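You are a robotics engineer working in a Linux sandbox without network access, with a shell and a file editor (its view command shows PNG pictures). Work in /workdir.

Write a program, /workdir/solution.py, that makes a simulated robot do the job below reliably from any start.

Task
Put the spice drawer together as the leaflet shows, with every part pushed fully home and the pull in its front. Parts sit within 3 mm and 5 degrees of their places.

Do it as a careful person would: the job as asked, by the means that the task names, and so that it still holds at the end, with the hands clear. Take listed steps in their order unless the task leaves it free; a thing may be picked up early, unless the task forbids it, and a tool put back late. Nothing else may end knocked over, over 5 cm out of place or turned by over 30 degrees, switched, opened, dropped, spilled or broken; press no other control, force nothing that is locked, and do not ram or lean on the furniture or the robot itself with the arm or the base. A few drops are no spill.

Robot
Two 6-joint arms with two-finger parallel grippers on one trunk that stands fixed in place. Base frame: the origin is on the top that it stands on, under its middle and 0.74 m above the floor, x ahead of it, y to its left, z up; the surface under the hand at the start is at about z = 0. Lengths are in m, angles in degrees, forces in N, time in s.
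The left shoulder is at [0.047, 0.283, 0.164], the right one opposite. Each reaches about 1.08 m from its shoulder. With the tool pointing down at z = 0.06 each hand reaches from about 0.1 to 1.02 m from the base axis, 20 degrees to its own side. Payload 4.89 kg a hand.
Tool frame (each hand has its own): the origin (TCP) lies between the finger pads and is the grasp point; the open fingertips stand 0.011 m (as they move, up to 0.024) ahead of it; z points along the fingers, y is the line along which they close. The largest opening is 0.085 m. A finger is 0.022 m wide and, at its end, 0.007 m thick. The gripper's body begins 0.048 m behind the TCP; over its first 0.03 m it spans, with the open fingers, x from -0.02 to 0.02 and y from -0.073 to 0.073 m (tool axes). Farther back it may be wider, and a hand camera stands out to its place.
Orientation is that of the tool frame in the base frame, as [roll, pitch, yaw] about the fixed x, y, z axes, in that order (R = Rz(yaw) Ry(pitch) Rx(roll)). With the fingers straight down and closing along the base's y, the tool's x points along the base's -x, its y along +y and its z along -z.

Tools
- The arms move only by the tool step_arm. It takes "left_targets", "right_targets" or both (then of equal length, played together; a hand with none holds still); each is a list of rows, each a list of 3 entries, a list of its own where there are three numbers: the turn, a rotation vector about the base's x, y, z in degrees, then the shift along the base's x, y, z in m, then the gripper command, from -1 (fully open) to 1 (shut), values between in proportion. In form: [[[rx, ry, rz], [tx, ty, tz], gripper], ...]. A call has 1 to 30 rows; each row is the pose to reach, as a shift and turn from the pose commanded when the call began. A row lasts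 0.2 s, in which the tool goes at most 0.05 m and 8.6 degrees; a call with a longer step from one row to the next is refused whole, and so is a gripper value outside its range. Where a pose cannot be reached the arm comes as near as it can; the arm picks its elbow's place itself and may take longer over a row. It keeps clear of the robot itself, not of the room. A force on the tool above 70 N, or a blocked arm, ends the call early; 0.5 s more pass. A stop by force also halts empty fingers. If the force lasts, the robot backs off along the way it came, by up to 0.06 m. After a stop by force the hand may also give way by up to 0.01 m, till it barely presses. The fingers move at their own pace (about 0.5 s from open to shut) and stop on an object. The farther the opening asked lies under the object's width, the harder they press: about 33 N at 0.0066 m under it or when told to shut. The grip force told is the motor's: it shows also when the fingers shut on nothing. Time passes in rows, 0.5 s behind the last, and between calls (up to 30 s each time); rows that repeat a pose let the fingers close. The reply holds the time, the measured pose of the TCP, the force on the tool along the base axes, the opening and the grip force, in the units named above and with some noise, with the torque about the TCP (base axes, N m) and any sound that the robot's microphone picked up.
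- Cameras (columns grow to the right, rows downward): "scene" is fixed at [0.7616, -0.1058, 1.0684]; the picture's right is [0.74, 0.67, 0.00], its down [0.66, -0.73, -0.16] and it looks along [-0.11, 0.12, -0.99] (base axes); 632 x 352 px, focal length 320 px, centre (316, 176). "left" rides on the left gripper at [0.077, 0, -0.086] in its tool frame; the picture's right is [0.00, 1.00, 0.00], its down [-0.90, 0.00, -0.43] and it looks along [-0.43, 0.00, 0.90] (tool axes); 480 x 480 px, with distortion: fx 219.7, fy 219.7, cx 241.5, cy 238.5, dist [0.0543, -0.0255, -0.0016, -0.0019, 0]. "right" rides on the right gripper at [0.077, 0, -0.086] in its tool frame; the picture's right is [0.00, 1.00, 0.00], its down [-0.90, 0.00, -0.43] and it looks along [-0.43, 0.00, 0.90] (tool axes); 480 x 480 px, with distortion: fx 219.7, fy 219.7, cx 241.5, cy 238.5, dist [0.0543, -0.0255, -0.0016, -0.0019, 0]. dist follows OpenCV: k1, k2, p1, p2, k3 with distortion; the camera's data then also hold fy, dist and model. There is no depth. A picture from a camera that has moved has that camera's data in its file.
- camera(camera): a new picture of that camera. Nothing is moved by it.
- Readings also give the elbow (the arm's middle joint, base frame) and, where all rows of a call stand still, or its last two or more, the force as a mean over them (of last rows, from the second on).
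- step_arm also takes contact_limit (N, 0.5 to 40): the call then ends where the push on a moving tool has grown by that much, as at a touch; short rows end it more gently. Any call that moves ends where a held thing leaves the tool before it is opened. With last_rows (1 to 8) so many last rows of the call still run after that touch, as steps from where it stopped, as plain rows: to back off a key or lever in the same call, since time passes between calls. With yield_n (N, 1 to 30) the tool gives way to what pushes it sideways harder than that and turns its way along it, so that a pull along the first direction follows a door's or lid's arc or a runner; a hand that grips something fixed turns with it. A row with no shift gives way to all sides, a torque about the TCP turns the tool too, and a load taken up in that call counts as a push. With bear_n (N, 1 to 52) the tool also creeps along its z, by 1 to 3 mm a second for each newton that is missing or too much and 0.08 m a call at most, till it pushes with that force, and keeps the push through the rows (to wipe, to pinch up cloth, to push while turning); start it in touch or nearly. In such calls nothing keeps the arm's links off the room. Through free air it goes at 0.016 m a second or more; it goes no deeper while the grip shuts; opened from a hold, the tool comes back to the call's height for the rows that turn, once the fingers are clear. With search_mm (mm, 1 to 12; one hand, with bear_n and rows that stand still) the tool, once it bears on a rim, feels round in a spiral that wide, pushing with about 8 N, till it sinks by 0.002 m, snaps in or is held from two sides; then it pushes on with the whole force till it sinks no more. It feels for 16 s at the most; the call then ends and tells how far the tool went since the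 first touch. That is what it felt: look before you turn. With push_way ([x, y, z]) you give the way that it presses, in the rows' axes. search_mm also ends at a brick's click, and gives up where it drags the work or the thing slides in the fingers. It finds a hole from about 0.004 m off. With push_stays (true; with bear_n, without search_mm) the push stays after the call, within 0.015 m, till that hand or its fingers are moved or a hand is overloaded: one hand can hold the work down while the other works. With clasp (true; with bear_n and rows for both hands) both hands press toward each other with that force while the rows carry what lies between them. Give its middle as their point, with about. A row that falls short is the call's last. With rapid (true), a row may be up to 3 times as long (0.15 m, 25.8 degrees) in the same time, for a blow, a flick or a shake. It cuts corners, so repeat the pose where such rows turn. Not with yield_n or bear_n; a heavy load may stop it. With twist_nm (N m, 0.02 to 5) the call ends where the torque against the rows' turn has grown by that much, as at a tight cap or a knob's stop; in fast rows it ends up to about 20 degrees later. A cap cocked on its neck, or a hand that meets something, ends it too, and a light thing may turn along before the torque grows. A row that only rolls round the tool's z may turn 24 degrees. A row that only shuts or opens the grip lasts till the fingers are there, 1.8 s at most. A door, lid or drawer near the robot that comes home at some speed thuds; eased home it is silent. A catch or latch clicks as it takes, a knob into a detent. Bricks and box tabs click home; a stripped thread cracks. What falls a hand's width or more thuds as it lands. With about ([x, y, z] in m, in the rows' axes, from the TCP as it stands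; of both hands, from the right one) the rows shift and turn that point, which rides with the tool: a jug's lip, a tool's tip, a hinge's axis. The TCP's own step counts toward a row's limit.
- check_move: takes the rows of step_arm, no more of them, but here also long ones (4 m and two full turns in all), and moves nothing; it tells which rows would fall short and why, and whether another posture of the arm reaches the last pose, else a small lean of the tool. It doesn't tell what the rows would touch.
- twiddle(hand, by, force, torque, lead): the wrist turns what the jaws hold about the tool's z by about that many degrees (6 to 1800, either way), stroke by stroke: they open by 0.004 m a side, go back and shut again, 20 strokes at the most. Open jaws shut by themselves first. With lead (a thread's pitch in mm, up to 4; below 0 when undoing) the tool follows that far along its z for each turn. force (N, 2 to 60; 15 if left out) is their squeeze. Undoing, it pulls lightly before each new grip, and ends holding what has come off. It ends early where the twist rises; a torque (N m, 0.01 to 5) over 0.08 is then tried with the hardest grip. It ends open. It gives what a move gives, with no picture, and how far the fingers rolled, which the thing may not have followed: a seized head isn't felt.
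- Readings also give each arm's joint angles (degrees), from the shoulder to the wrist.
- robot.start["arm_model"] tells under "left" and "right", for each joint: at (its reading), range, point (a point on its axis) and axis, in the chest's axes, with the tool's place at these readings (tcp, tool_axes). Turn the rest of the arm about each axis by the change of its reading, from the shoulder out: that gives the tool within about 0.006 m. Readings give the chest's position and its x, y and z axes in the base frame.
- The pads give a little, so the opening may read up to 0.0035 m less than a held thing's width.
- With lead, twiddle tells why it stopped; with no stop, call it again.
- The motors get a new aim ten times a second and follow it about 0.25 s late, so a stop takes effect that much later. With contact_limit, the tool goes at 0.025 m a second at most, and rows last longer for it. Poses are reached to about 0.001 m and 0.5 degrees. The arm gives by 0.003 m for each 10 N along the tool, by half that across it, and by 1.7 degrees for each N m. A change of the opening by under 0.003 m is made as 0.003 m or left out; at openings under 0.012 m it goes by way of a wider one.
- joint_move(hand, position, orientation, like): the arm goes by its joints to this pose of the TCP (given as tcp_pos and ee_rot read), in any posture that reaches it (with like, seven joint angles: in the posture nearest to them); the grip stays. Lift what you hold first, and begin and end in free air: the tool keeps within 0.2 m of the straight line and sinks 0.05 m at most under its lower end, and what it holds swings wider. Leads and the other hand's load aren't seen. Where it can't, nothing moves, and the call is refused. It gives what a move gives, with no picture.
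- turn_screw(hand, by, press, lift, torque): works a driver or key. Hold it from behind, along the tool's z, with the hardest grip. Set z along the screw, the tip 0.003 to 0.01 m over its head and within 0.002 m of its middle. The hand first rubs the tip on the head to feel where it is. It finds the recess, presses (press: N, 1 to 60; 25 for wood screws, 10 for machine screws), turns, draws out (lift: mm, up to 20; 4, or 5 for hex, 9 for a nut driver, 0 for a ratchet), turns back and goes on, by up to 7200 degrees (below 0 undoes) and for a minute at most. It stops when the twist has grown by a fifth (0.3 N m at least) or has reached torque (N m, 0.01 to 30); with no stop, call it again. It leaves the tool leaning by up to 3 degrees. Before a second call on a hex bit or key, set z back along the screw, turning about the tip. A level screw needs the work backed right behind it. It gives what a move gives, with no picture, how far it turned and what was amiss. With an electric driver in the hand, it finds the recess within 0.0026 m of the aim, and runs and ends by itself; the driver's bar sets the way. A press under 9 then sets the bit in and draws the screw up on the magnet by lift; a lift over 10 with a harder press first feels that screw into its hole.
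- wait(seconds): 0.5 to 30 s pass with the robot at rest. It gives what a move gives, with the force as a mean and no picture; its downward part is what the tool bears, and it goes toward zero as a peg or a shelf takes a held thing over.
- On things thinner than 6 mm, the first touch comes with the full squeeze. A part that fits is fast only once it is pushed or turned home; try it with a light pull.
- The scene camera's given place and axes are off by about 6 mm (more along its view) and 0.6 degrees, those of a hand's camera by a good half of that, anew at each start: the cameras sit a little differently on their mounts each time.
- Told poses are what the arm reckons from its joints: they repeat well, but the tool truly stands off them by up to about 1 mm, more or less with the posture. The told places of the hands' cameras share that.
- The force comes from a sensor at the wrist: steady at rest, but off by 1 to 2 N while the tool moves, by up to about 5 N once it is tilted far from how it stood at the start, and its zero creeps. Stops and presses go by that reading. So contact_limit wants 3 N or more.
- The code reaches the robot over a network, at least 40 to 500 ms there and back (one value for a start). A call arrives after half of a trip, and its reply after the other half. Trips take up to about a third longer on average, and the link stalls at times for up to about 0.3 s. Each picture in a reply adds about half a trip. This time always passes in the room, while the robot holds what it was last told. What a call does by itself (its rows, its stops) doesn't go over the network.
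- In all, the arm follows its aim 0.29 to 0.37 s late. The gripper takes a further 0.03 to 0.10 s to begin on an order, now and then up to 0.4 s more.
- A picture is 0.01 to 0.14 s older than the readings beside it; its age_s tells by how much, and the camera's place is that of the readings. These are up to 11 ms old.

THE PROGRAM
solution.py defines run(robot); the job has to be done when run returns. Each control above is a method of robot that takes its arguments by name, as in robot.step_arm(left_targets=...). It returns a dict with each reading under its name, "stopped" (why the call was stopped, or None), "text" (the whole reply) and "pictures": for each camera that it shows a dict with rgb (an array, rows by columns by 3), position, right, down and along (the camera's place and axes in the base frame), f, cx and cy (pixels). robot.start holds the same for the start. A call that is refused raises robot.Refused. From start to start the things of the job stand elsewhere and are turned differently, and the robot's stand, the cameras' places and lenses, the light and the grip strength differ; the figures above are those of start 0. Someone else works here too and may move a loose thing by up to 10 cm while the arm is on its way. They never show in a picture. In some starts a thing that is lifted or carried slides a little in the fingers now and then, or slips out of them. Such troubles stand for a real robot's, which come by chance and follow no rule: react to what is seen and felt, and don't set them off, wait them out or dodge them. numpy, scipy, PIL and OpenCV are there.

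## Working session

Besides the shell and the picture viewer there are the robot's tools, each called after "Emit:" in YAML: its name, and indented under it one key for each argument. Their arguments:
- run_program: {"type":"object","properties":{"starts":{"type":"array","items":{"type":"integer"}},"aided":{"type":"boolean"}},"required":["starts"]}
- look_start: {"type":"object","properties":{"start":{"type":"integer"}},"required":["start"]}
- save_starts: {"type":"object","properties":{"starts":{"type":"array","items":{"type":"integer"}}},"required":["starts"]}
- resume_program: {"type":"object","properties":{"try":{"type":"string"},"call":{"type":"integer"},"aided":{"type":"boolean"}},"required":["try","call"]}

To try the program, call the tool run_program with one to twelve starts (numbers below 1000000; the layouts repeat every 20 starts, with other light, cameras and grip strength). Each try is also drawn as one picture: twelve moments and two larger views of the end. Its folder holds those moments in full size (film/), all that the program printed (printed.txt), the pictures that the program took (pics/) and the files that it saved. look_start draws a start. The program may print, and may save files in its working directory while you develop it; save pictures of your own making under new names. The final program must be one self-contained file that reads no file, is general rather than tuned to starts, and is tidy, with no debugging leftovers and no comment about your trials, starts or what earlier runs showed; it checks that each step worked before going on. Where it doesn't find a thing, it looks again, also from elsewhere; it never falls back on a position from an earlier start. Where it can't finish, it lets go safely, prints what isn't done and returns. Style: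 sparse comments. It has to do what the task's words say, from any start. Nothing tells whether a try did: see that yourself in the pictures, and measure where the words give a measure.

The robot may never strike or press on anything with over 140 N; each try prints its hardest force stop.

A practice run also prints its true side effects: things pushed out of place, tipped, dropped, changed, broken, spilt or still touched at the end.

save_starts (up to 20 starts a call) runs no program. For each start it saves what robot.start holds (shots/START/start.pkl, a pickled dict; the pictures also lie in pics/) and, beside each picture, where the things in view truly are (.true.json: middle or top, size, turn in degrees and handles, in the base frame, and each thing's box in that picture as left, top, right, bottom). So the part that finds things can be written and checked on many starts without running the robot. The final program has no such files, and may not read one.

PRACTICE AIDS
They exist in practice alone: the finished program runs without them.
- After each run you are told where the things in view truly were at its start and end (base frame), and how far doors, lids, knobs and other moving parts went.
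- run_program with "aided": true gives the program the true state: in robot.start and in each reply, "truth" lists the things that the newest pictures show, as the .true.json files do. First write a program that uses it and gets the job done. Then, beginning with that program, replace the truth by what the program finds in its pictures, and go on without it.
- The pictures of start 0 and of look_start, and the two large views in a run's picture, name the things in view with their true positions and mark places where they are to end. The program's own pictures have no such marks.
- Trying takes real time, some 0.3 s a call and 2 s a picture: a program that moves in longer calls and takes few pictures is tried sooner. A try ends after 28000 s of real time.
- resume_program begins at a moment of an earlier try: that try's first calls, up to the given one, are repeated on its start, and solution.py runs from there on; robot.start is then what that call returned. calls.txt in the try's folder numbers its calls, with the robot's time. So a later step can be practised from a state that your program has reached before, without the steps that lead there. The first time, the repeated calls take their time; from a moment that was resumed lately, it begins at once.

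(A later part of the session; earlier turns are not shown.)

```bash
cd /workdir && cat dev/dbg.py dev/e5.py dev/mont.py dev/ortho.py
```

```text
import pickle
np.set_printoptions(precision=2,suppress=True,linewidth=200)
def p6(T): return np.r_[T[:3,3],turn_of(T)]
def overlay(view,parts,name,scale=2,hands=False):
    im=cv2.resize(view.rgb[:,:,::-1],None,fx=scale,fy=scale,interpolation=cv2.INTER_CUBIC)
    for part,i,uv,normal in view.edges(parts,parts):
        e,s=view.offsets(uv,normal,1.5)
        for p,a,b in zip(uv,e,s):
            q=(p+0.5)*scale-0.5
            cv2.circle(im,(int(round(q[0])),int(round(q[1]))),1,(0,255,0) if abs(a)<0.7 and b>0 else (0,0,255),-1)
    if hands:
        for a in view.tools:
            for s in view.hands[a].solids:
                q=apply(inv(view.pose())@view.tools[a].T,s)
                if (q[:,2]>5).all():
                    cv2.polylines(im,[cv2.convexHull((view.pixels(q)*scale).astype(np.int32))],True,(255,128,0))
    cv2.imwrite(name+'.jpg',im)
def save_state(name,rig,parts):
    pickle.dump(dict(mounts=[(a.told_mount,a.mount.T,a.command,a.aim) for a in rig.arms],parts=[(p.T,p.known,getattr(p.parent,'name',None)) for p in parts]),open(name+'.pkl','wb'))
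def load_state(path,rig,parts):
    d=pickle.load(open(path,'rb'))
    for a,m in zip(rig.arms,d['mounts']): a.told_mount,a.mount.T,a.command,a.aim=m
    by={x.name:x for x in list(parts)+rig.arms}
    for p,(T,k,par) in zip(parts,d['parts']): p.T,p.known,p.parent=T,k,by.get(par)
def kit_from_truth(truth):
    f=[t for t in truth if 'front' in t['name']][0]
    O=at(1000*f['centre'][0],1000*f['centre'][1],0,f['yaw']-90)@at(-64,0,0)
    L=[('front',FRONT,at(64,0,9)),('sideP',SIDES[1],at(-29,160,9)),('sideN',SIDES[-1],at(-29,-160,9)),('back',BACK,at(-110,290,9)),('long',LONG,at(-50,300,9)),('short',SHORT,at(10,290,9)),('slat1',SLAT,at(-95,-300,18,3)),('slat2',SLAT,at(-10,-300,18,-2)),('slat3',SLAT,at(75,-300,18,2)),('pull',PULL,at(99,256,22))]
    parts=[]
    for n,s,T in L:
        p=Part(n,s,None); p.T=O@T; p.known=True; parts.append(p)
    return O,parts

def extra(rig): return [l[:60] for l in rig.state['text'].split('\n') if not l.startswith(('left_','right_','chest','clock')) and 'joints allow' not in l]
def quick_cal(rig,O,parts):
    views=[]
    for a in rig.arms:
        s=a.side
        rig.arms[a is rig.left].go(O@hand(0,-s*330,200))
        for T in (hand(60,s*200,150),hand(20,s*30,130,-s*90),hand(20,s*260,130,s*90),hand(60,s*70,130,0,-s*30)):
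            if abs(wrap(yaw_of(O@T)-yaw_of(a.pose)))>150: a.go(O@hand(20,s*150,150))
            a.go(O@T,rest=3); views+=rig.views(a)
        a.go(O@hand(0,s*330,200))
    free={p:(1,1,.1,.05,.05,.5) for p in parts[:9]}
    free.update({a.mount:(3,3,3,.4,.4,.4) for a in rig.arms}); free.update({v.tools[v.arm]:STEADY for v in views})
    fit(views,parts[:9],parts,free,(10,8,6,4,2.5,1.5,1.5))
import itertools
RESTING=(1.5,1.5,.1,.05,.1,.7)
PLAY=(.6,1.0,.2,.3,.2,.7)
HELD=(1.5,.4,1.5,.3,1.5,.3)
class Job:
    def __init__(self,robot):
        self.rig=Rig(robot); self.left,self.right=self.rig.arms; self.n=0
    def log(self,*a): print('%5.0f'%self.rig.state['clock'],*a)
    def look(self,cams,wanted,extra_free={},reaches=(5,4,2.5,1.5,1.5),tag=''):
        vs=self.rig.views(*cams); t=vs[0].tools
        free={t[a]:STEADY for a in self.rig.arms}
        for p in wanted:
            if p.parent is None: free[p]=RESTING; p.T=at(*p.T[:2,3],p.z0,yaw_of(p.T))
            elif isinstance(p.parent,Part): free[p]=PLAY
            else: free[p]=HELD if p.shape in SIDES.values() or p.shape is PULL else (.4,1.5,1.5,1.5,.3,.3)
        if self.pull in free: free[self.pull]=(1.5,1.5,1,.01,2,3)
        free.update(extra_free)
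        r=fit(vs,wanted,self.parts,free,reaches)
        for a in cams: a.error=t[a].T@inv(a.pose)
        self.n+=1
        for v in vs: overlay(v,self.parts,'%02d%s_%s'%(self.n,tag,v.arm.name))
        self.log('look',self.n,tag,' '.join('%s %.2f/%d'%(p.name,*q) for p,q in r.items()))
        return r
    def built(self): return [self.front]+[p for p in self.parts if p.parent is self.front]
    def park(self,arm): arm.travel(self.O@hand(0,arm.side*330,200),rest=0)
    def pick(self,arm,part,grasp,width):
        arm.set_opening(width+24)
        arm.travel(at(z=55)@part.pose()@grasp,rest=3)
        self.look([arm],[part],tag='pick')
        G=inv(arm.error)@part.pose()@grasp
        arm.go(at(z=35)@G); s=arm.go(G,pace=5,contact_limit=8,rest=1)
        arm.set_opening(0); part.T=inv(arm.error@arm.pose)@part.pose(); part.parent=arm
        self.log('grip',part.name,s,arm.width,p6(inv(part.T@grasp)))
        arm.shift((0,0,15),pace=8)
    def lattice(self,arm,part,goal,keys,tol):
        ideal=inv(arm.error)@goal@inv(part.T); base=snap(ideal)
        steps=np.array(list(itertools.product((-1,0,1),repeat=3)))
        best=None
        for da in steps:
            T=from_angles(base[:3,3],angles_of(base)+0.5*da)
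            E=inv(goal)@arm.error@T@part.T
            e=(apply(E,keys)-keys)[None]+(steps@goal[:3,:3])[:,None]
            c=((e/tol)**2).sum(2).mean(1)+(norm(turn_of(E))/1.2)**2
            k=c.argmin()
            if best is None or c[k]<best[0]: best=(c[k],pose(steps[k])@T)
        return best[1]
    def lower(self,arm,part,goal,keys,tol,levels):
        keys=np.array(keys,float); tol=np.array(tol,float)
        def err(): return (apply(inv(goal)@arm.error@arm.pose@part.T,keys)-keys)
        f0=arm.force
        for level in levels:
            for dx,dy in [(0,0),(0,0),(0,.6),(0,-.6),(-.6,0),(.6,0),(-.6,.6),(-.6,-.6),(.6,.6),(.6,-.6),(0,1.2),(0,-1.2)]:
                line=self.lattice(arm,part,goal@at(dx,dy),keys,tol)
                line[2,3]=(inv(arm.error)@goal@inv(part.T))[2,3]
                arm.go(at(z=level+2)@line,pace=6); arm.go(at(z=level-3)@line,pace=2,rest=2)
                f=arm.force-f0; self.log('peck',level,dx,dy,err().ravel(),f)
                if f[2]<3: break
                arm.shift((0,0,5))
            else: raise RuntimeError('blocked')
        s=arm.go(at(z=2)@line,pace=4,contact_limit=6); self.log('down',err().ravel(),arm.force-f0,extra(self.rig))
        arm.go(at(z=-4)@line,pace=2,rest=2); self.log('press',err().ravel(),arm.force-f0,extra(self.rig))
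        arm.go(line); arm.set_opening(arm.width+12)
        part.T=inv(self.front.T)@arm.error@arm.pose@part.T; part.parent=self.front
        arm.shift((0,0,50))
    def other(self,arm): return self.rig.arms[arm is self.left]
    def anchored(self,a,b,part_axis):
        d=a-b; yaw=np.degrees(np.arctan2(d[1],d[0]))-part_axis
        return at(*((a+b)/2),yaw)
    def hover(self,arm,part,goal_fn,offset,watch):
        o=self.other(arm)
        arm.travel(goal_fn()@pose(offset)@inv(part.T),rest=0)
        if o.width>3: o.set_opening(0)
        o.travel(self.front.T@watch,rest=3)
        self.look([arm,o],self.built()+[part],tag='hover')
        self.log('inhand',p6(part.T@DOWN),'front',p6(inv(self.O)@self.front.T))
        return goal_fn()
    def check(self,arm,part):
        self.look([self.other(arm)],self.built(),{part:(1,1,2,1,1,1)},tag='check')
        for p in self.built()[1:]: self.log('   ',p.name,p6(p.T))
    def side(self,s):
        arm=self.left if s>0 else self.right; part=self.sides[s]
        self.park(self.other(arm))
        self.pick(arm,part,hand(40,0,42),10)
        fn=lambda: self.front.T@at(-5.4,s*SIDE_Y,0,-s*0.3)@at(-83)
        goal=self.hover(arm,part,fn,(0,0,60),hand(36,-s*15,102,0,s*40))
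        self.lower(arm,part,goal,[(83,0,5.4)],(.5,.3,9),[52.6])
        self.check(arm,part)
    def on_sides(self,x,z): return self.anchored(apply(self.sides[1].pose(),(x,0,z)),apply(self.sides[-1].pose(),(x,0,z)),90)
    def slat(self,k):
        arm=self.right; part=self.slats[k]
        self.park(self.left)
        self.pick(arm,part,hand(0,0,fingertip(48)-2,90),48)
        fn=lambda: self.on_sides(-87,5.4)@at(-24.15)
        goal=self.hover(arm,part,fn,(-8,0,0),hand(-118,101,100,0,-35))
        keys=np.array([(24,56,3),(24,-56,3)],float); f0=arm.force
        def err(): return (apply(inv(goal)@arm.error@arm.pose@part.T,keys)-keys)
        for dy,dz in [(0,0),(0,0),(.7,0),(-.7,0),(0,1),(0,-1)]:
            line=self.lattice(arm,part,goal@at(0,dy,dz),keys,np.array((3,.5,.5)))
            way=goal[:3,0]
            arm.go(pose(-3*way)@line,pace=3); arm.go(pose(4*way)@line,pace=2,rest=2)
            self.log('peck',dy,dz,err().ravel(),arm.force-f0)
            break
        self.look([arm,self.left],self.built()+[part],tag='entered'); self.log('front',p6(inv(self.O)@self.front.T),p6(inv(self.front.T)@part.pose()))
        s=arm.go(pose(52*way)@line,pace=3,contact_limit=5,rest=1); self.log('slid',err().ravel(),arm.force-f0,s)
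        arm.set_opening(54)
        part.T=inv(self.front.T)@arm.error@arm.pose@part.T; part.parent=self.front
        self.check(arm,part)
        arm.shift((0,0,14))
        D=inv(arm.error)@self.front.T
        z=fingertip(0)+3.5
        x=part.T[0,3]-24.15-7.5-5
        arm.go(D@hand(x,0,z+14,90)); arm.set_opening(0); arm.go(D@hand(x,0,z,90),pace=5,contact_limit=5)
        end=-9-48.3*(k+1)-7.5
        s=arm.go(D@hand(end+2,0,z,90),pace=4,contact_limit=6,rest=2); self.log('pushed',p6(inv(D)@arm.pose@DOWN),arm.force-f0,s,extra(self.rig))
        arm.shift(-6*way); arm.shift((0,0,70),rest=2)
        part.T=at(-9-48.3*k-24.15,0,5.2)
        self.look([arm,self.left],self.built(),{part:(2,1,.5,.5,.5,1),self.front:(3,2,.1,.05,.1,1)},(8,6,4,2.5,1.5,1.5),tag='check')
        self.log('front',p6(inv(self.O)@self.front.T))
        for p in self.built()[1:]: self.log('   ',p.name,p6(p.T))
    def fit_back(self):
        arm=self.left; part=self.back; self.park(self.right)
        self.pick(arm,part,hand(0,0,44,-90),10)
        goal=self.hover(arm,part,lambda:self.on_sides(-72,0),(0,0,59),hand(-45,-101,105,0,35))
        self.lower(arm,part,goal,[(0,55,0),(0,-55,0)],(.3,.6,9),[52]); self.check(arm,part)
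    def fit_long(self):
        arm=self.left; part=self.long; self.park(self.right)
        self.pick(arm,part,hand(0,0,38,-90),6)
        fn=lambda: self.anchored(apply(self.back.pose(),(1,0,11.2)),apply(self.front.T,(-5.1,0,11.2)),90)
        goal=self.hover(arm,part,fn,(0,0,54),hand(-5,-80,112,0,40))
        self.lower(arm,part,goal,[(0,75,0),(0,-75,0)],(.3,.5,9),[46.8,40.4]); self.check(arm,part)
    def fit_short(self):
        arm=self.left; part=self.short; self.park(self.right)
        self.pick(arm,part,hand(0,20,38,-90),6)
        def fn():
            T=self.on_sides(6,11.2); return T@at(0,0.7*(inv(T)@self.long.pose())[1,3])
        goal=self.hover(arm,part,fn,(0,0,48),hand(35,-101,105,0,35))
        self.lower(arm,part,goal,[(0,54,0),(0,-54,0)],(.3,.3,9),[40.8,17.7]); self.check(arm,part)
    def fit_pull(self):
        arm=self.left; part=self.pull; self.park(self.right)
        self.pick(arm,part,hand(11,0,fingertip(26)-7),26)
        goal=self.hover(arm,part,lambda:self.front.T@at(28,0,HOLE_Z),(6,0,0),hand(125,-75,85,0,40))
        save_state('s9',self.rig,self.parts); print('SAVED s9',self.rig.state['clock'])
        keys=np.array([(-19,0,0)],float); f0=arm.force
        def err(): return (apply(inv(goal)@arm.error@arm.pose@part.T,keys)-keys)
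        line=self.lattice(arm,part,goal,keys,np.array((3,.3,.3))); way=-goal[:3,0]
        for d in (-2,2,4,7,10,13):
            arm.go(pose(d*way)@line,pace=2,rest=2); self.log('pull',d,err(),arm.force-f0,extra(self.rig))
        self.look([arm,self.right],self.built()+[part],{self.front:(6,2,.1,.05,.1,1)},(12,8,6,4,2.5,1.5),tag='entered'); self.log('front',p6(inv(self.O)@self.front.T),p6(inv(self.front.T)@part.pose()))
        arm.set_opening(45); part.attach(self.front); arm.shift((0,0,80),rest=2); self.check(arm,part)
def run(robot):
    j=Job(robot); rig=j.rig
    j.O,j.parts=kit_from_truth(robot.start['truth']) if not RESUME else kit_from_truth([dict(name='front',centre=[.614,-.005],yaw=90)])
    for p in j.parts: p.z0=p.T[2,3]
    j.front,sp,sn,j.back,j.long,j.short,a,b,c,j.pull=j.parts; j.sides={1:sp,-1:sn}; j.slats=[a,b,c]
    steps=[lambda:quick_cal(rig,j.O,j.parts),lambda:j.side(1),lambda:j.side(-1),lambda:j.slat(0),lambda:j.slat(1),lambda:j.slat(2),j.fit_back,j.fit_long,j.fit_short,j.fit_pull]
    k0=0
    if RESUME: load_state(RESUME[0],rig,j.parts); k0=RESUME[1]+1
    for k in range(k0,len(steps)):
        steps[k](); save_state('s%d'%k if k<9 else 'end',rig,j.parts); print('SAVED',k,rig.state['clock'])
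RESUME=None
import sys,cv2,numpy as np
# mont.py out cols scale x0,y0,x1,y1|- files...
out,cols,sc,crop=sys.argv[1],int(sys.argv[2]),float(sys.argv[3]),sys.argv[4]
ims=[]
for f in sys.argv[5:]:
    im=cv2.imread(f)
    if crop!='-':
        x0,y0,x1,y1=map(int,crop.split(',')); im=im[y0:y1,x0:x1]
    im=cv2.resize(im,None,fx=sc,fy=sc,interpolation=cv2.INTER_CUBIC)
    cv2.putText(im,f.split('/')[-1][:-4],(3,14),0,0.5,(0,255,255),1)
    ims.append(im)
h=max(i.shape[0] for i in ims); w=max(i.shape[1] for i in ims)
W=np.zeros((h*-(-len(ims)//cols),w*cols,3),np.uint8)
for k,i in enumerate(ims): W[h*(k//cols):h*(k//cols)+i.shape[0],w*(k%cols):w*(k%cols)+i.shape[1]]=i
cv2.imwrite(out,W)
import pickle,numpy as np,cv2
def proj(p,X):
    C=np.array([p['right'],p['down'],p['along']]); q=(X-p['position'])@C.T
    x,y=q[...,0]/q[...,2],q[...,1]/q[...,2]
    k1,k2,p1,p2,k3=p.get('dist',np.zeros(5)); r=x*x+y*y; f=1+k1*r+k2*r*r+k3*r**3
    xd=x*f+2*p1*x*y+p2*(r+2*x*x); yd=y*f+p1*(r+2*y*y)+2*p2*x*y
    return np.stack([p['f']*xd+p['cx'],p.get('fy',p['f'])*yd+p['cy']],-1)
def ortho(p,O,ax,val,ur,vr,s=10,gam=1,name='',R=np.eye(3)):
    # ax: 'xy' -> u along x, v along y ; third fixed at val (mm)
    i,j=['xyz'.index(c) for c in ax]; k=3-i-j
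    u=np.linspace(ur[0],ur[1],int(abs(ur[1]-ur[0])*s)+1); v=np.linspace(vr[0],vr[1],int(abs(vr[1]-vr[0])*s)+1)
    X=np.zeros((len(v),len(u),3)); X[...,i]=u[None]; X[...,j]=v[:,None]; X[...,k]=val
    m=proj(p,X@R.T/1000+O).astype(np.float32)
    im=cv2.remap(p['rgb'][:,:,::-1],m[...,0],m[...,1],cv2.INTER_CUBIC)
    im=(255*(im/255.)**gam).astype(np.uint8)
    im=cv2.copyMakeBorder(im,22,2,32,4,cv2.BORDER_CONSTANT,value=(255,255,255))
    st=5 if s>=7 else 10
    for a in range(int(min(ur)),int(max(ur))+1):
        x=32+int(round(abs(a-ur[0])*s)); cv2.line(im,(x,22),(x,22-(8 if a%5==0 else 3)),(0,0,0))
        if a%st==0: cv2.putText(im,str(a),(x-10,11),0,0.35,(0,0,0))
    for a in range(int(min(vr)),int(max(vr))+1):
        y=22+int(round(abs(a-vr[0])*s)); cv2.line(im,(32,y),(32-(8 if a%5==0 else 3),y),(0,0,0))
        if a%st==0: cv2.putText(im,str(a),(0,y+3),0,0.33,(0,0,0))
    cv2.putText(im,name,(36,36),0,0.45,(0,255,255))
    return im
def pack(ims,W=1800,out='v/a.png'):
    rows=[[]];x=0
    for i in ims:
        if x+i.shape[1]>W and rows[-1]: rows.append([]);x=0
        rows[-1].append(i);x+=i.shape[1]
    W=max(sum(i.shape[1] for i in r) for r in rows)
    H=sum(max(i.shape[0] for i in r) for r in rows); M=np.full((H,W,3),255,np.uint8); y=0
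    for r in rows:
        x=0
        for i in r: M[y:y+i.shape[0],x:x+i.shape[1]]=i; x+=i.shape[1]
        y+=max(i.shape[0] for i in r)
    cv2.imwrite(out,M)
```

```bash
cd /workdir && ls runs/011_start2 runs/011_start2/film && cat runs/011_start2/printed.txt | cut -c1-220
```

```text
runs/011_start2:
01pick_left.jpg
02hover_left.jpg
02hover_right.jpg
03check_right.jpg
04pick_right.jpg
05hover_left.jpg
05hover_right.jpg
06check_left.jpg
07pick_right.jpg
08hover_left.jpg
08hover_right.jpg
09entered_left.jpg
09entered_right.jpg
10check_left.jpg
11check_left.jpg
11check_right.jpg
12pick_right.jpg
13hover_left.jpg
13hover_right.jpg
14entered_left.jpg
14entered_right.jpg
15check_left.jpg
16check_left.jpg
16check_right.jpg
17pick_right.jpg
18hover_left.jpg
18hover_right.jpg
19entered_left.jpg
19entered_right.jpg
20check_left.jpg
21check_left.jpg
21check_right.jpg
22pick_left.jpg
23hover_left.jpg
23hover_right.jpg
24check_right.jpg
25pick_left.jpg
26hover_left.jpg
26hover_right.jpg
27check_right.jpg
28pick_left.jpg
29hover_left.jpg
29hover_right.jpg
30check_right.jpg
31pick_left.jpg
32hover_left.jpg
32hover_right.jpg
33entered_left.jpg
33entered_right.jpg
34check_right.jpg
calls.txt
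end.pkl
film
film.png
pics
printed.txt
s0.pkl
s1.pkl
s2.pkl
s3.pkl
s4.pkl
s5.pkl
s6.pkl
s7.pkl
s8.pkl
s9.pkl
solution.py

runs/011_start2/film:
00_0s.png
01_29s.png
02_50s.png
03_77s.png
04_94s.png
05_121s.png
06_149s.png
07_188s.png
08_222s.png
09_281s.png
10_329s.png
11_393s.png
SAVED 0 42.8
   50 look 1 pick sideP 0.98/205
   54 grip sideP None 10.0 [-0.36 -0.38 -0.08 -0.05  0.09 -0.06]
   63 look 2 hover front 0.98/509 sideP 0.98/328
   63 inhand [40.22 -0.   42.32 -0.17 -0.31 -0.06] front [64.68 -0.85  9.01 -0.01  0.06  0.06]
   66 peck 52.6 0 0 [-0.37 -0.05 48.68] [ 1.2 -0.2 -0.5]
   69 down [-0.39 -0.07  1.48] [ 0.1 -0.4 -0.6] []
   71 press [ 0.24  0.01 -0.05] [-2.9  0.6  8.5] []
   74 look 3 check front 0.97/341 sideP 0.97/291
   74     sideP [-88.03  57.61  -1.1   -0.12  -0.08   0.18]
SAVED 1 74.0
   81 look 4 pick sideN 0.99/197
   86 grip sideN None 10.0 [ 0.48  0.61 -0.2  -0.34  0.13 -0.15]
   94 look 5 hover front 0.92/382 sideP 0.94/625 sideN 0.86/339
   94 inhand [39.69 -1.41 41.19  0.36 -0.    0.23] front [64.66 -1.44  9.    0.    0.07 -0.01]
   97 peck 52.6 0 0 [-0.4  -0.09 48.86] [ 0.8 -0.3 -0.4]
  100 down [0.11 0.13 2.56] [1.  0.  0.1] []
  102 press [0.35 0.28 0.5 ] [ 1.3 -0.4 10.1] []
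  105 look 6 check front 0.89/258 sideP 1.00/131 sideN 0.99/291
  105     sideP [-87.77  56.91  -0.94   0.11   0.01   0.52]
  105     sideN [-88.2  -57.91   0.23  -0.52   0.1    0.31]
SAVED 2 105.4
  115 look 7 pick slat1 0.95/137
  120 grip slat1 None 48.0 [ 0.33  0.08  0.15 -0.3   0.04  0.19]
  128 look 8 hover front 0.89/35 sideP 0.85/155 sideN 0.85/406 slat1 0.74/189
  128 inhand [-0.69 -0.88 18.56  0.72  0.2  89.89] front [65.01 -1.35  8.98  0.01 -0.03 -0.11]
  132 peck 0 0 [ 3.26 -0.02 -0.42  3.7  -0.02 -0.19] [-0.7 -0.3  0.6]
  132 look 9 entered front 0.45/31 sideP 0.83/162 sideN 0.68/365 slat1 0.78/193
  132 front [66.73 -1.11  8.98  0.   -0.06 -0.07] [-196.02    0.44    4.28   -0.91   -0.37   -0.47]
  137 slid [52.14  0.37 -0.63 52.05  0.38  1.21] [-1.1 -0.7  0.5] None
  138 look 10 check front 0.31/26 sideP 0.96/134 sideN 0.57/30 slat1 0.91/46
  138     sideP [-87.66  56.61  -0.95  -0.01   0.01   1.05]
  138     sideN [-88.52 -57.72   0.02  -0.27   0.07   0.23]
  138     slat1 [-148.44   -1.55    3.79   -0.55   -0.     -0.97]
  151 pushed [-62.62  -0.52  26.81   0.14   0.19  90.21] [-1.2 -0.6  0.7] None []
  153 look 11 check front 0.14/187 sideP 0.67/269 sideN 0.55/682 slat1 0.46/67
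  153 front [68.14 -1.3   8.99  0.01  0.07 -0.22]
  153     sideP [-87.35  57.12  -0.92  -0.01   0.06   1.33]
  153     sideN [-88.53 -58.28  -0.02  -0.17   0.34   0.78]
  153     slat1 [-32.51   0.03   5.22   0.     0.01   0.03]
SAVED 3 153.2
  162 look 12 pick slat2 0.96/139
  167 grip slat2 None 48.0 [ 0.19 -0.12  0.8  -0.17  0.16  0.12]
  175 look 13 hover front 0.19/21 sideP 0.91/144 sideN 0.53/398 slat1 0.68/41 slat2 0.77/183
  175 inhand [-0.85 -0.05 17.56  0.46  0.13 89.95] front [68.15 -1.27  9.   -0.01  0.01  0.07]
  179 peck 0 0 [ 4.8   0.34 -0.2   3.71  0.35  0.01] [ 0.3 -0.6  0. ]
  179 look 14 entered front 0.19/21 sideP 0.94/141 sideN 0.55/365 slat1 0.71/48 slat2 0.73/158
  179 front [68.19 -1.12  9.    0.   -0.04  0.19] [-194.01    0.69    4.95   -0.3     0.21   -1.44]
  184 slid [52.69  0.12 -0.43 51.22  0.13  0.13] [ 0.5 -1.   2.1] None
  185 look 15 check front 0.13/15 sideP 0.93/138 sideN 0.74/38 slat1 1.00/18 slat2 1.00/42
  185     sideP [-87.37  57.33  -0.96   0.     0.03   1.26]
  185     sideN [-88.84 -58.2   -0.03  -0.22   0.28   1.57]
  185     slat1 [-32.06  -0.19   5.26  -0.11   0.03   0.56]
  185     slat2 [-147.23   -1.95    4.05   -0.04    0.63   -2.03]
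  195 pushed [-111.62   -0.59   27.05    0.02    0.14   89.64] [ 0.4 -0.2 -0.1] None []
  198 look 16 check front 0.13/263 sideP 0.67/222 sideN 0.77/582 slat1 0.00/0 slat2 0.22/130
  198 front [69.97 -0.41  8.99  0.02 -0.07  0.95]
  198     sideP [-87.39  57.78  -0.81  -0.03  -0.11   0.86]
  198     sideN [-88.41 -58.87  -0.17  -0.26   0.18   1.42]
  198     slat1 [-32.06  -0.19   5.26  -0.11   0.03   0.56]
  198     slat2 [-80.54   0.     5.18   0.01  -0.01  -0.15]
SAVED 4 197.6
  206 look 17 pick slat3 0.96/139
  212 grip slat3 None 48.0 [ 0.26  0.05  0.83 -0.1   0.05  0.05]
  220 look 18 hover front 0.22/18 sideP 0.93/136 sideN 0.58/359 slat1 0.00/0 slat2 0.36/95 slat3 0.74/188
  220 inhand [-0.63 -0.31 18.    0.16  0.03 90.15] front [69.89 -0.14  9.   -0.   -0.01  0.91]
  224 peck 0 0 [ 4.39 -0.14 -0.29  3.93 -0.14 -0.11] [-0.6 -0.7  0.5]
  224 look 19 entered front 0.17/18 sideP 0.88/139 sideN 0.56/316 slat1 0.00/0 slat2 0.43/98 slat3 0.95/165
  224 front [69.85  0.19  9.   -0.   -0.02  1.05] [-193.46   -0.31    3.33   -0.15    0.58   -0.81]
  229 slid [51.94 -1.26 -1.27 51.88 -1.26 -0.95] [-1.2  0.  -0.4] None
  230 look 20 check front 0.14/14 sideP 0.71/136 sideN 0.67/39 slat1 0.00/0 slat2 0.04/27 slat3 0.98/42
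  230     sideP [-87.39  57.17  -0.83  -0.06  -0.14   0.77]
  230     sideN [-88.49 -58.46  -0.14  -0.13   0.04   1.35]
  230     slat1 [-32.06  -0.19   5.26  -0.11   0.03   0.56]
  230     slat2 [-80.51   0.     5.19  -0.04  -0.     0.29]
  230     slat3 [-147.09   -3.58    4.64    0.11    0.71   -1.25]
  237 pushed [-159.32   -0.59   27.34    0.3     0.16   89.7 ] [ 0.3 -0.2  0.5] None []
  240 look 21 check front 0.10/133 sideP 0.67/251 sideN 0.62/546 slat1 0.00/0 slat2 0.07/74 slat3 0.28/149
  240 front [71.32 -0.73  9.01  0.01  0.01  1.41]
  240     sideP [-87.48  57.9   -0.71  -0.1   -0.13   0.61]
  240     sideN [-88.45 -59.16  -0.25  -0.24   0.04   1.42]
  240     slat1 [-32.06  -0.19   5.26  -0.11   0.03   0.56]
  240     slat2 [-80.48   0.     5.2   -0.04  -0.     0.31]
  240     slat3 [-128.91    0.      5.2    -0.      0.01    0.07]
SAVED 5 239.9
  250 look 22 pick back 0.97/177
  255 grip back None 10.0 [-0.55 -0.2  -0.32 -0.13 -0.02 -0.06]
  262 look 23 hover front 0.15/388 sideP 0.72/486 sideN 0.68/438 slat1 0.00/0 slat2 0.04/73 slat3 0.16/117 back 0.91/215
  262 inhand [  0.45   0.01  44.2   -0.08  -0.17 -89.96] front [70.93 -1.    9.02  0.01  0.02  1.28]
  266 peck 52 0 0 [ 0.24 -0.08 48.15  0.34 -0.07 48.63] [-0.4  0.9  0.5]
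  269 down [ 0.14 -0.13  0.95  0.24 -0.13  1.43] [0.5 0.4 0.1] []
  271 press [ 0.53 -0.57  0.15  0.63 -0.57  0.44] [-2.1  1.9 12.3] []
  274 look 24 check front 0.14/250 sideP 0.57/238 sideN 0.70/269 back 1.00/75 slat1 0.00/0 slat2 0.00/27 slat3 0.95/22
  274     sideP [-87.44  58.26  -0.62  -0.01  -0.12   0.51]
  274     sideN [-88.39 -59.32  -0.21  -0.18  -0.1    1.62]
  274     back [-159.84   -1.69   -0.99   -0.14   -0.45   -0.06]
  274     slat1 [-32.06  -0.19   5.26  -0.11   0.03   0.56]
  274     slat2 [-80.48   0.     5.2   -0.04  -0.     0.3 ]
  274     slat3 [-128.67    0.      5.2    -0.      0.01    0.15]
SAVED 6 273.8
  281 look 25 pick long 0.73/189
  286 grip long None 6.0 [ 0.29  0.46  0.61 -0.07 -0.2   0.07]
  294 look 26 hover front 0.18/228 sideP 0.58/258 sideN 0.75/492 back 0.90/92 slat1 0.00/0 slat2 0.09/54 slat3 0.28/39 long 0.82/283
  294 inhand [ -0.93  -0.27  36.86   0.12   0.   -90.23] front [71.13 -0.65  8.99 -0.01  0.02  1.14]
  298 peck 46.8 0 0 [-0.15  0.55 44.18 -0.47  0.55 43.04] [1.  0.4 0. ]
  300 peck 40.4 0 0 [ 0.02 -0.36 38.48 -0.3  -0.35 37.34] [ 1.  -0.2  0. ]
  303 down [-0.29 -0.14  2.38 -0.61 -0.14  1.24] [ 0.6 -0.8 -0.3] []
  305 press [-0.3  -0.7   0.66 -0.62 -0.7   0.57] [-2.1  1.2 11.7] []
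  308 look 27 check front 0.21/288 sideP 0.73/166 sideN 0.85/226 back 0.89/37 long 0.83/178 slat1 0.00/0 slat2 0.36/11 slat3 0.28/18
  308     sideP [-87.93  57.78  -0.66  -0.09  -0.12   0.53]
  308     sideN [-88.59 -59.18  -0.24  -0.2   -0.07   1.62]
  308     back [-160.17   -1.21   -0.93   -0.17   -0.37    0.07]
  308     long [-80.96  -0.91   9.91  -0.45   1.25  91.08]
  308     slat1 [-32.06  -0.19   5.26  -0.11   0.03   0.56]
  308     slat2 [-80.47   0.     5.19  -0.04  -0.     0.28]
  308     slat3 [-128.44    0.      5.19   -0.02    0.     -0.04]
SAVED 7 307.9
  316 look 28 pick short 0.90/155
  321 grip short None 6.0 [ 0.35  0.81  0.44  0.13 -0.4  -0.01]
  329 look 29 hover front 0.19/412 sideP 0.70/440 sideN 0.94/144 back 0.95/102 long 0.68/215 slat1 0.22/9 slat2 0.17/18 slat3 0.05/22 short 0.84/197
  329 inhand [-20.49  -0.17  38.03  -0.82   0.36 -89.85] front [71.68 -0.75  9.03  0.01  0.07  1.48]
  332 peck 40.8 0 0 [ 0.47 -0.42 39.18  0.15 -0.42 39.88] [-0.5  0.6  3.5]
  336 peck 40.8 0 0 [ 0.77 -0.62 38.88  0.45 -0.62 39.58] [-0.3  1.5  4.4]
  339 peck 40.8 0 0.6 [ 0.66  0.37 38.31  0.33  0.38 39.58] [0.7 0.5 2.9]
  342 peck 17.7 0 0 [ 1.23 -0.28 15.98  0.72 -0.28 16.68] [-0.7  1.1  5.3]
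  346 peck 17.7 0 0 [ 0.42 -0.66 16.08 -0.09 -0.66 16.78] [-0.2  1.6  3.8]
  350 peck 17.7 0 0.6 [ 0.06  0.3  15.36 -0.28  0.31 16.45] [0.3 0.6 2.9]
  351 down [ 0.41  0.08  8.37 -0.11  0.09  9.45] [-0.1  0.6  1. ] ['stopped in row 3 (left hand): the force on the tool changed ']
  354 press [1.4  0.03 4.15 0.89 0.04 5.61] [-1.   3.7 17.3] []
  357 look 30 check front 0.25/245 sideP 0.26/137 sideN 0.95/140 back 0.00/0 long 0.85/96 short 0.27/119 slat1 0.11/9 slat2 0.00/0 slat3 0.00/0
  357     sideP [-87.71  57.72  -0.52  -0.14  -0.14   0.42]
  357     sideN [-88.66 -58.82  -0.34  -0.21  -0.04   1.78]
  357     back [-160.69   -1.39   -0.91   -0.2    -0.44   -0.31]
  357     long [-81.19  -0.57  10.04  -0.3    1.41  90.35]
  357     short [-81.21  -0.31  15.95  -1.03   0.41  -1.4 ]
  357     slat1 [-32.08  -0.19   5.26  -0.11   0.03   0.55]
  357     slat2 [-80.47   0.     5.19  -0.04  -0.     0.28]
  357     slat3 [-128.39    0.      5.18   -0.02    0.     -0.04]
SAVED 8 357.3
  366 look 31 pick pull 0.80/66
  371 grip pull None 25.6 [-0.65 -0.   -0.36  0.13  0.35  0.28]
  380 look 32 hover front 0.10/342 sideP 0.13/106 sideN 0.84/74 back 0.00/0 long 0.13/53 short 0.50/6 slat1 0.00/42 slat2 0.00/0 slat3 0.00/0 pull 0.19/70
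  380 inhand [12.    0.28 16.71 -0.13 -0.26  0.29] front [72.01 -1.4   9.    0.01 -0.01  1.56]
SAVED s9 379.6
  382 pull -2 [[ 2.29 -0.25 -0.32]] [0.9 0.7 0.6] []
  383 pull 2 [[-1.4   0.35 -0.31]] [0.8 0.9 0. ] []
  385 pull 4 [[-3.9   0.22 -0.21]] [-0.1  0.2  0. ] []
  386 pull 7 [[-6.7   0.29 -0.31]] [0.9 1.1 0.1] []
  388 pull 10 [[-9.4   0.37 -0.31]] [1.1 0.7 0. ] []
  389 pull 13 [[-13.19   0.57  -0.5 ]] [-0.2 -0.1 -0.1] []
  389 look 33 entered front 0.10/325 sideP 0.24/134 sideN 0.66/129 back 0.00/0 long 0.20/64 short 0.12/124 slat1 0.30/40 slat2 0.21/19 slat3 0.00/0 pull 0.27/15
  389 front [72.7  -1.69  9.    0.01 -0.    1.56] [14.1   1.01 31.78 -0.28 -0.14 -0.09]
  393 look 34 check front 0.15/237 sideP 1.00/12 sideN 0.00/0 back 0.00/0 long 0.00/0 short 0.00/0 slat1 0.00/0 slat2 0.00/0 slat3 0.00/0 pull 0.13/61
  393     sideP [-87.88  59.45  -0.49  -0.23  -0.18   1.17]
  393     sideN [-88.72 -58.68  -0.44   0.15   0.07   2.11]
  393     back [-160.69   -1.39   -0.91   -0.2    -0.44   -0.31]
  393     long [-81.18  -0.78  10.04  -0.29   1.4   90.38]
  393     short [-81.48  -0.37  15.97  -1.02   0.39  -1.39]
  393     slat1 [-31.86  -0.19   5.26  -0.11   0.03   0.57]
  393     slat2 [-80.39   0.     5.19  -0.04  -0.     0.22]
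  393     slat3 [-128.39    0.      5.18   -0.02    0.     -0.04]
  393     pull [13.92  0.91 31.77 -0.28 -0.11 -0.18]
SAVED 9 392.7
```

View /workdir/start0/pics/000_scene.png

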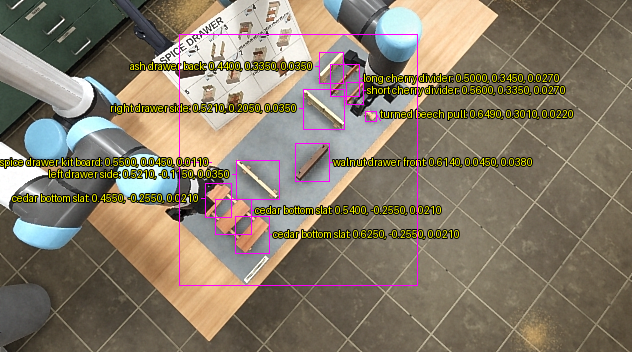

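```bash
cd /workdir && R=runs/011_start2; python3 dev/mont.py v/a.png 2 0.9 - $R/08hover_left.jpg $R/08hover_right.jpg $R/11check_left.jpg $R/11check_right.jpg
```

```text
(no output)
```

View /workdir/v/a.png

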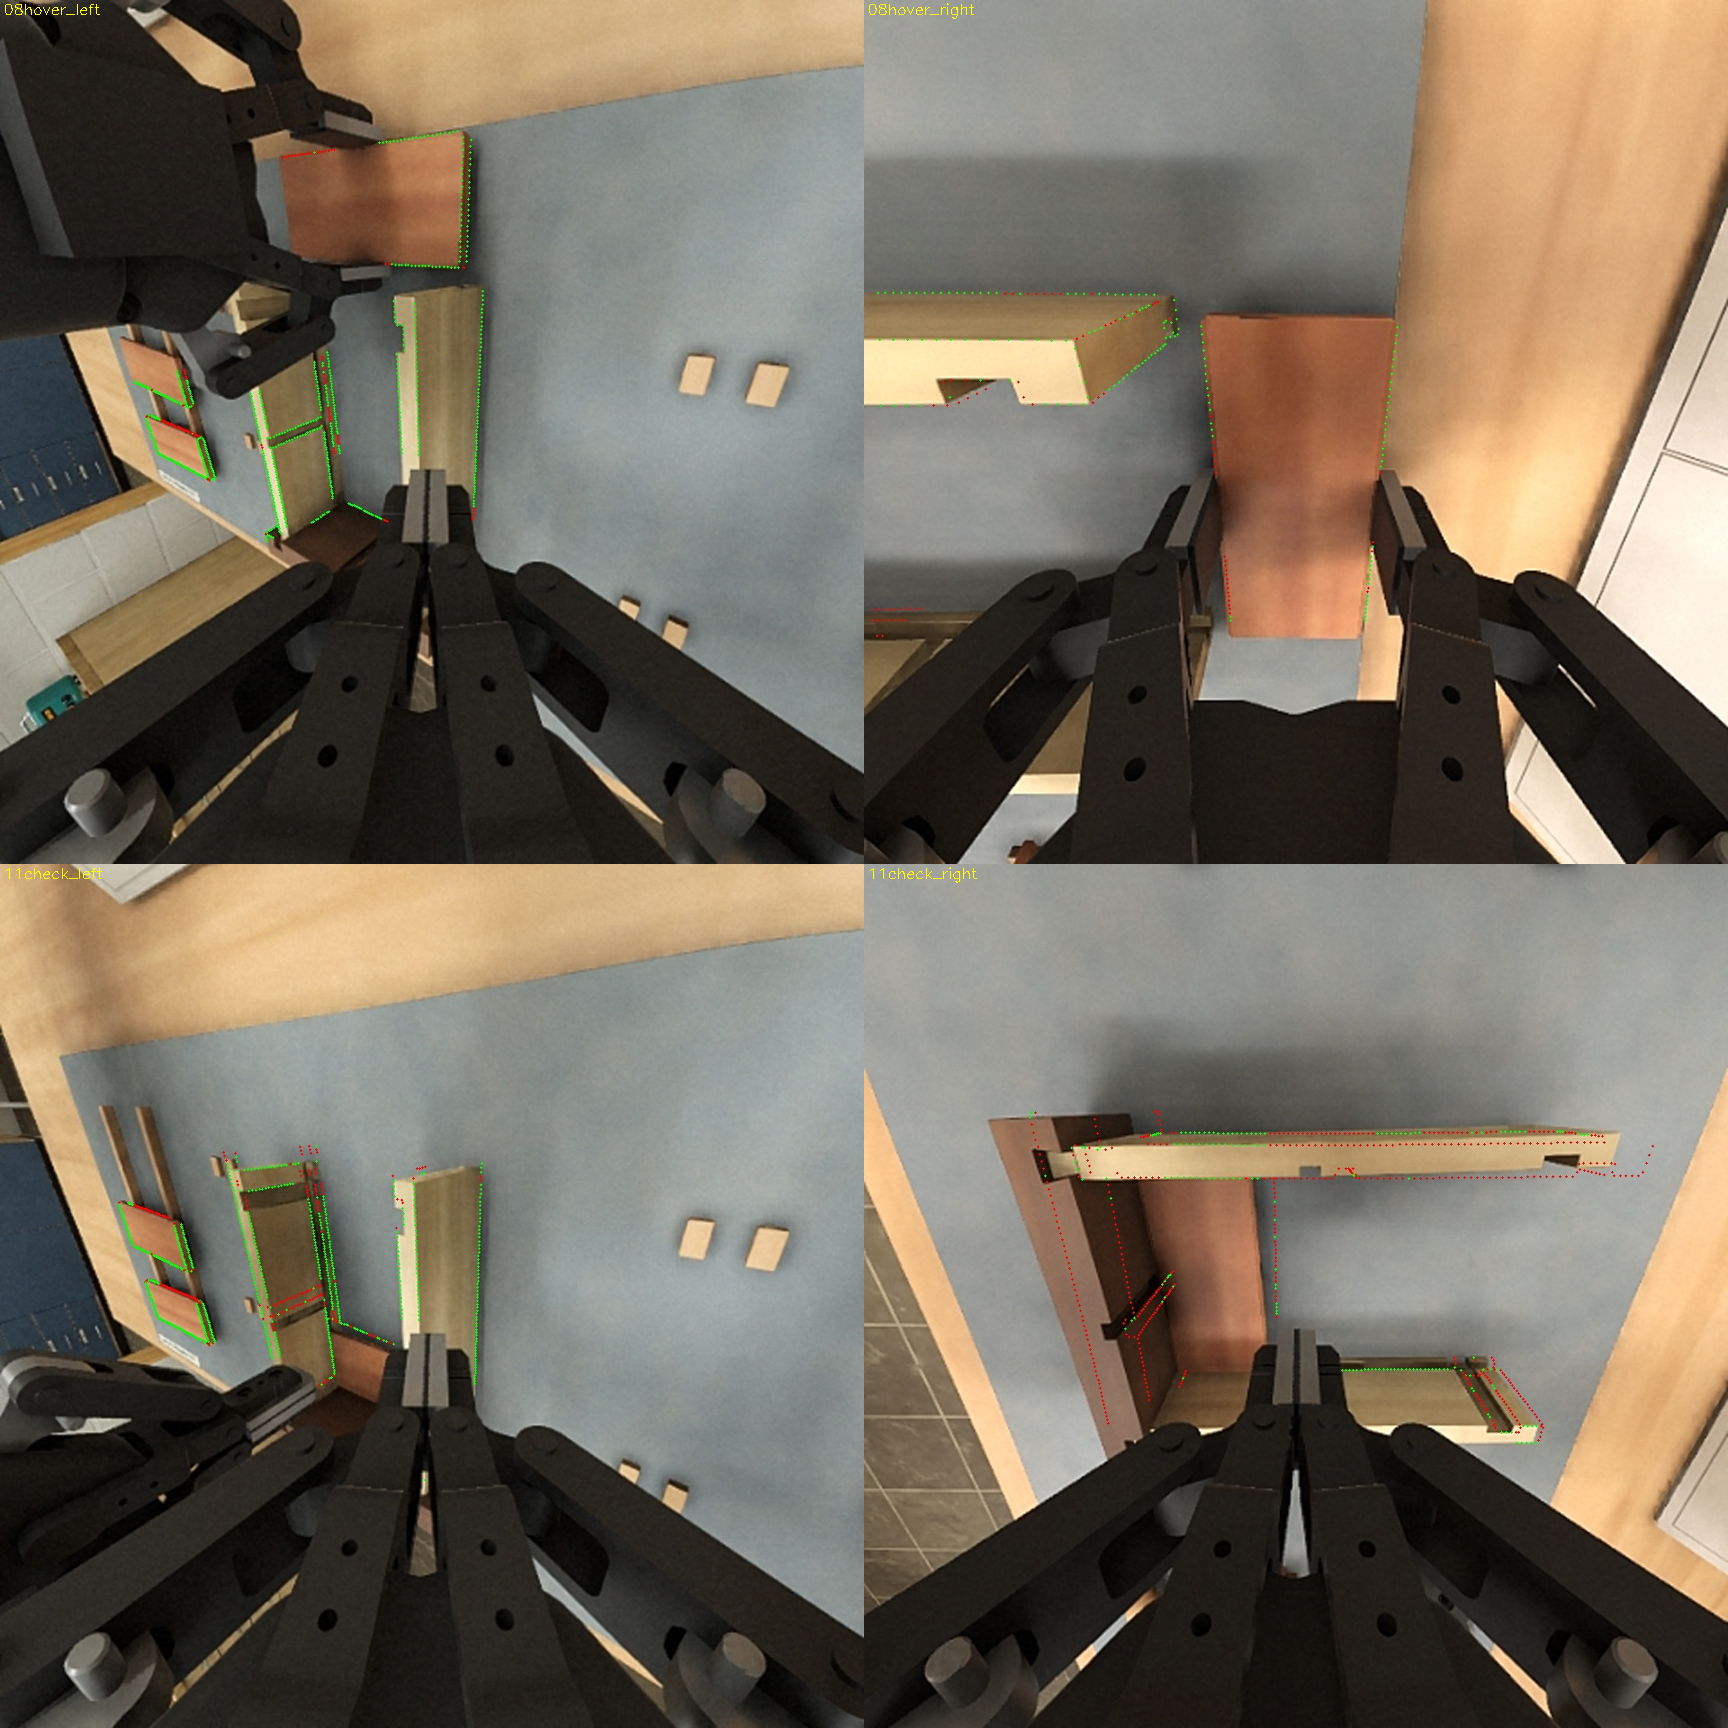

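```bash
cd /workdir && R=runs/011_start2; python3 dev/mont.py v/a.png 3 0.6 - $R/21check_right.jpg $R/23hover_left.jpg $R/23hover_right.jpg $R/26hover_right.jpg $R/29hover_left.jpg $R/29hover_right.jpg
```

```text
(no output)
```

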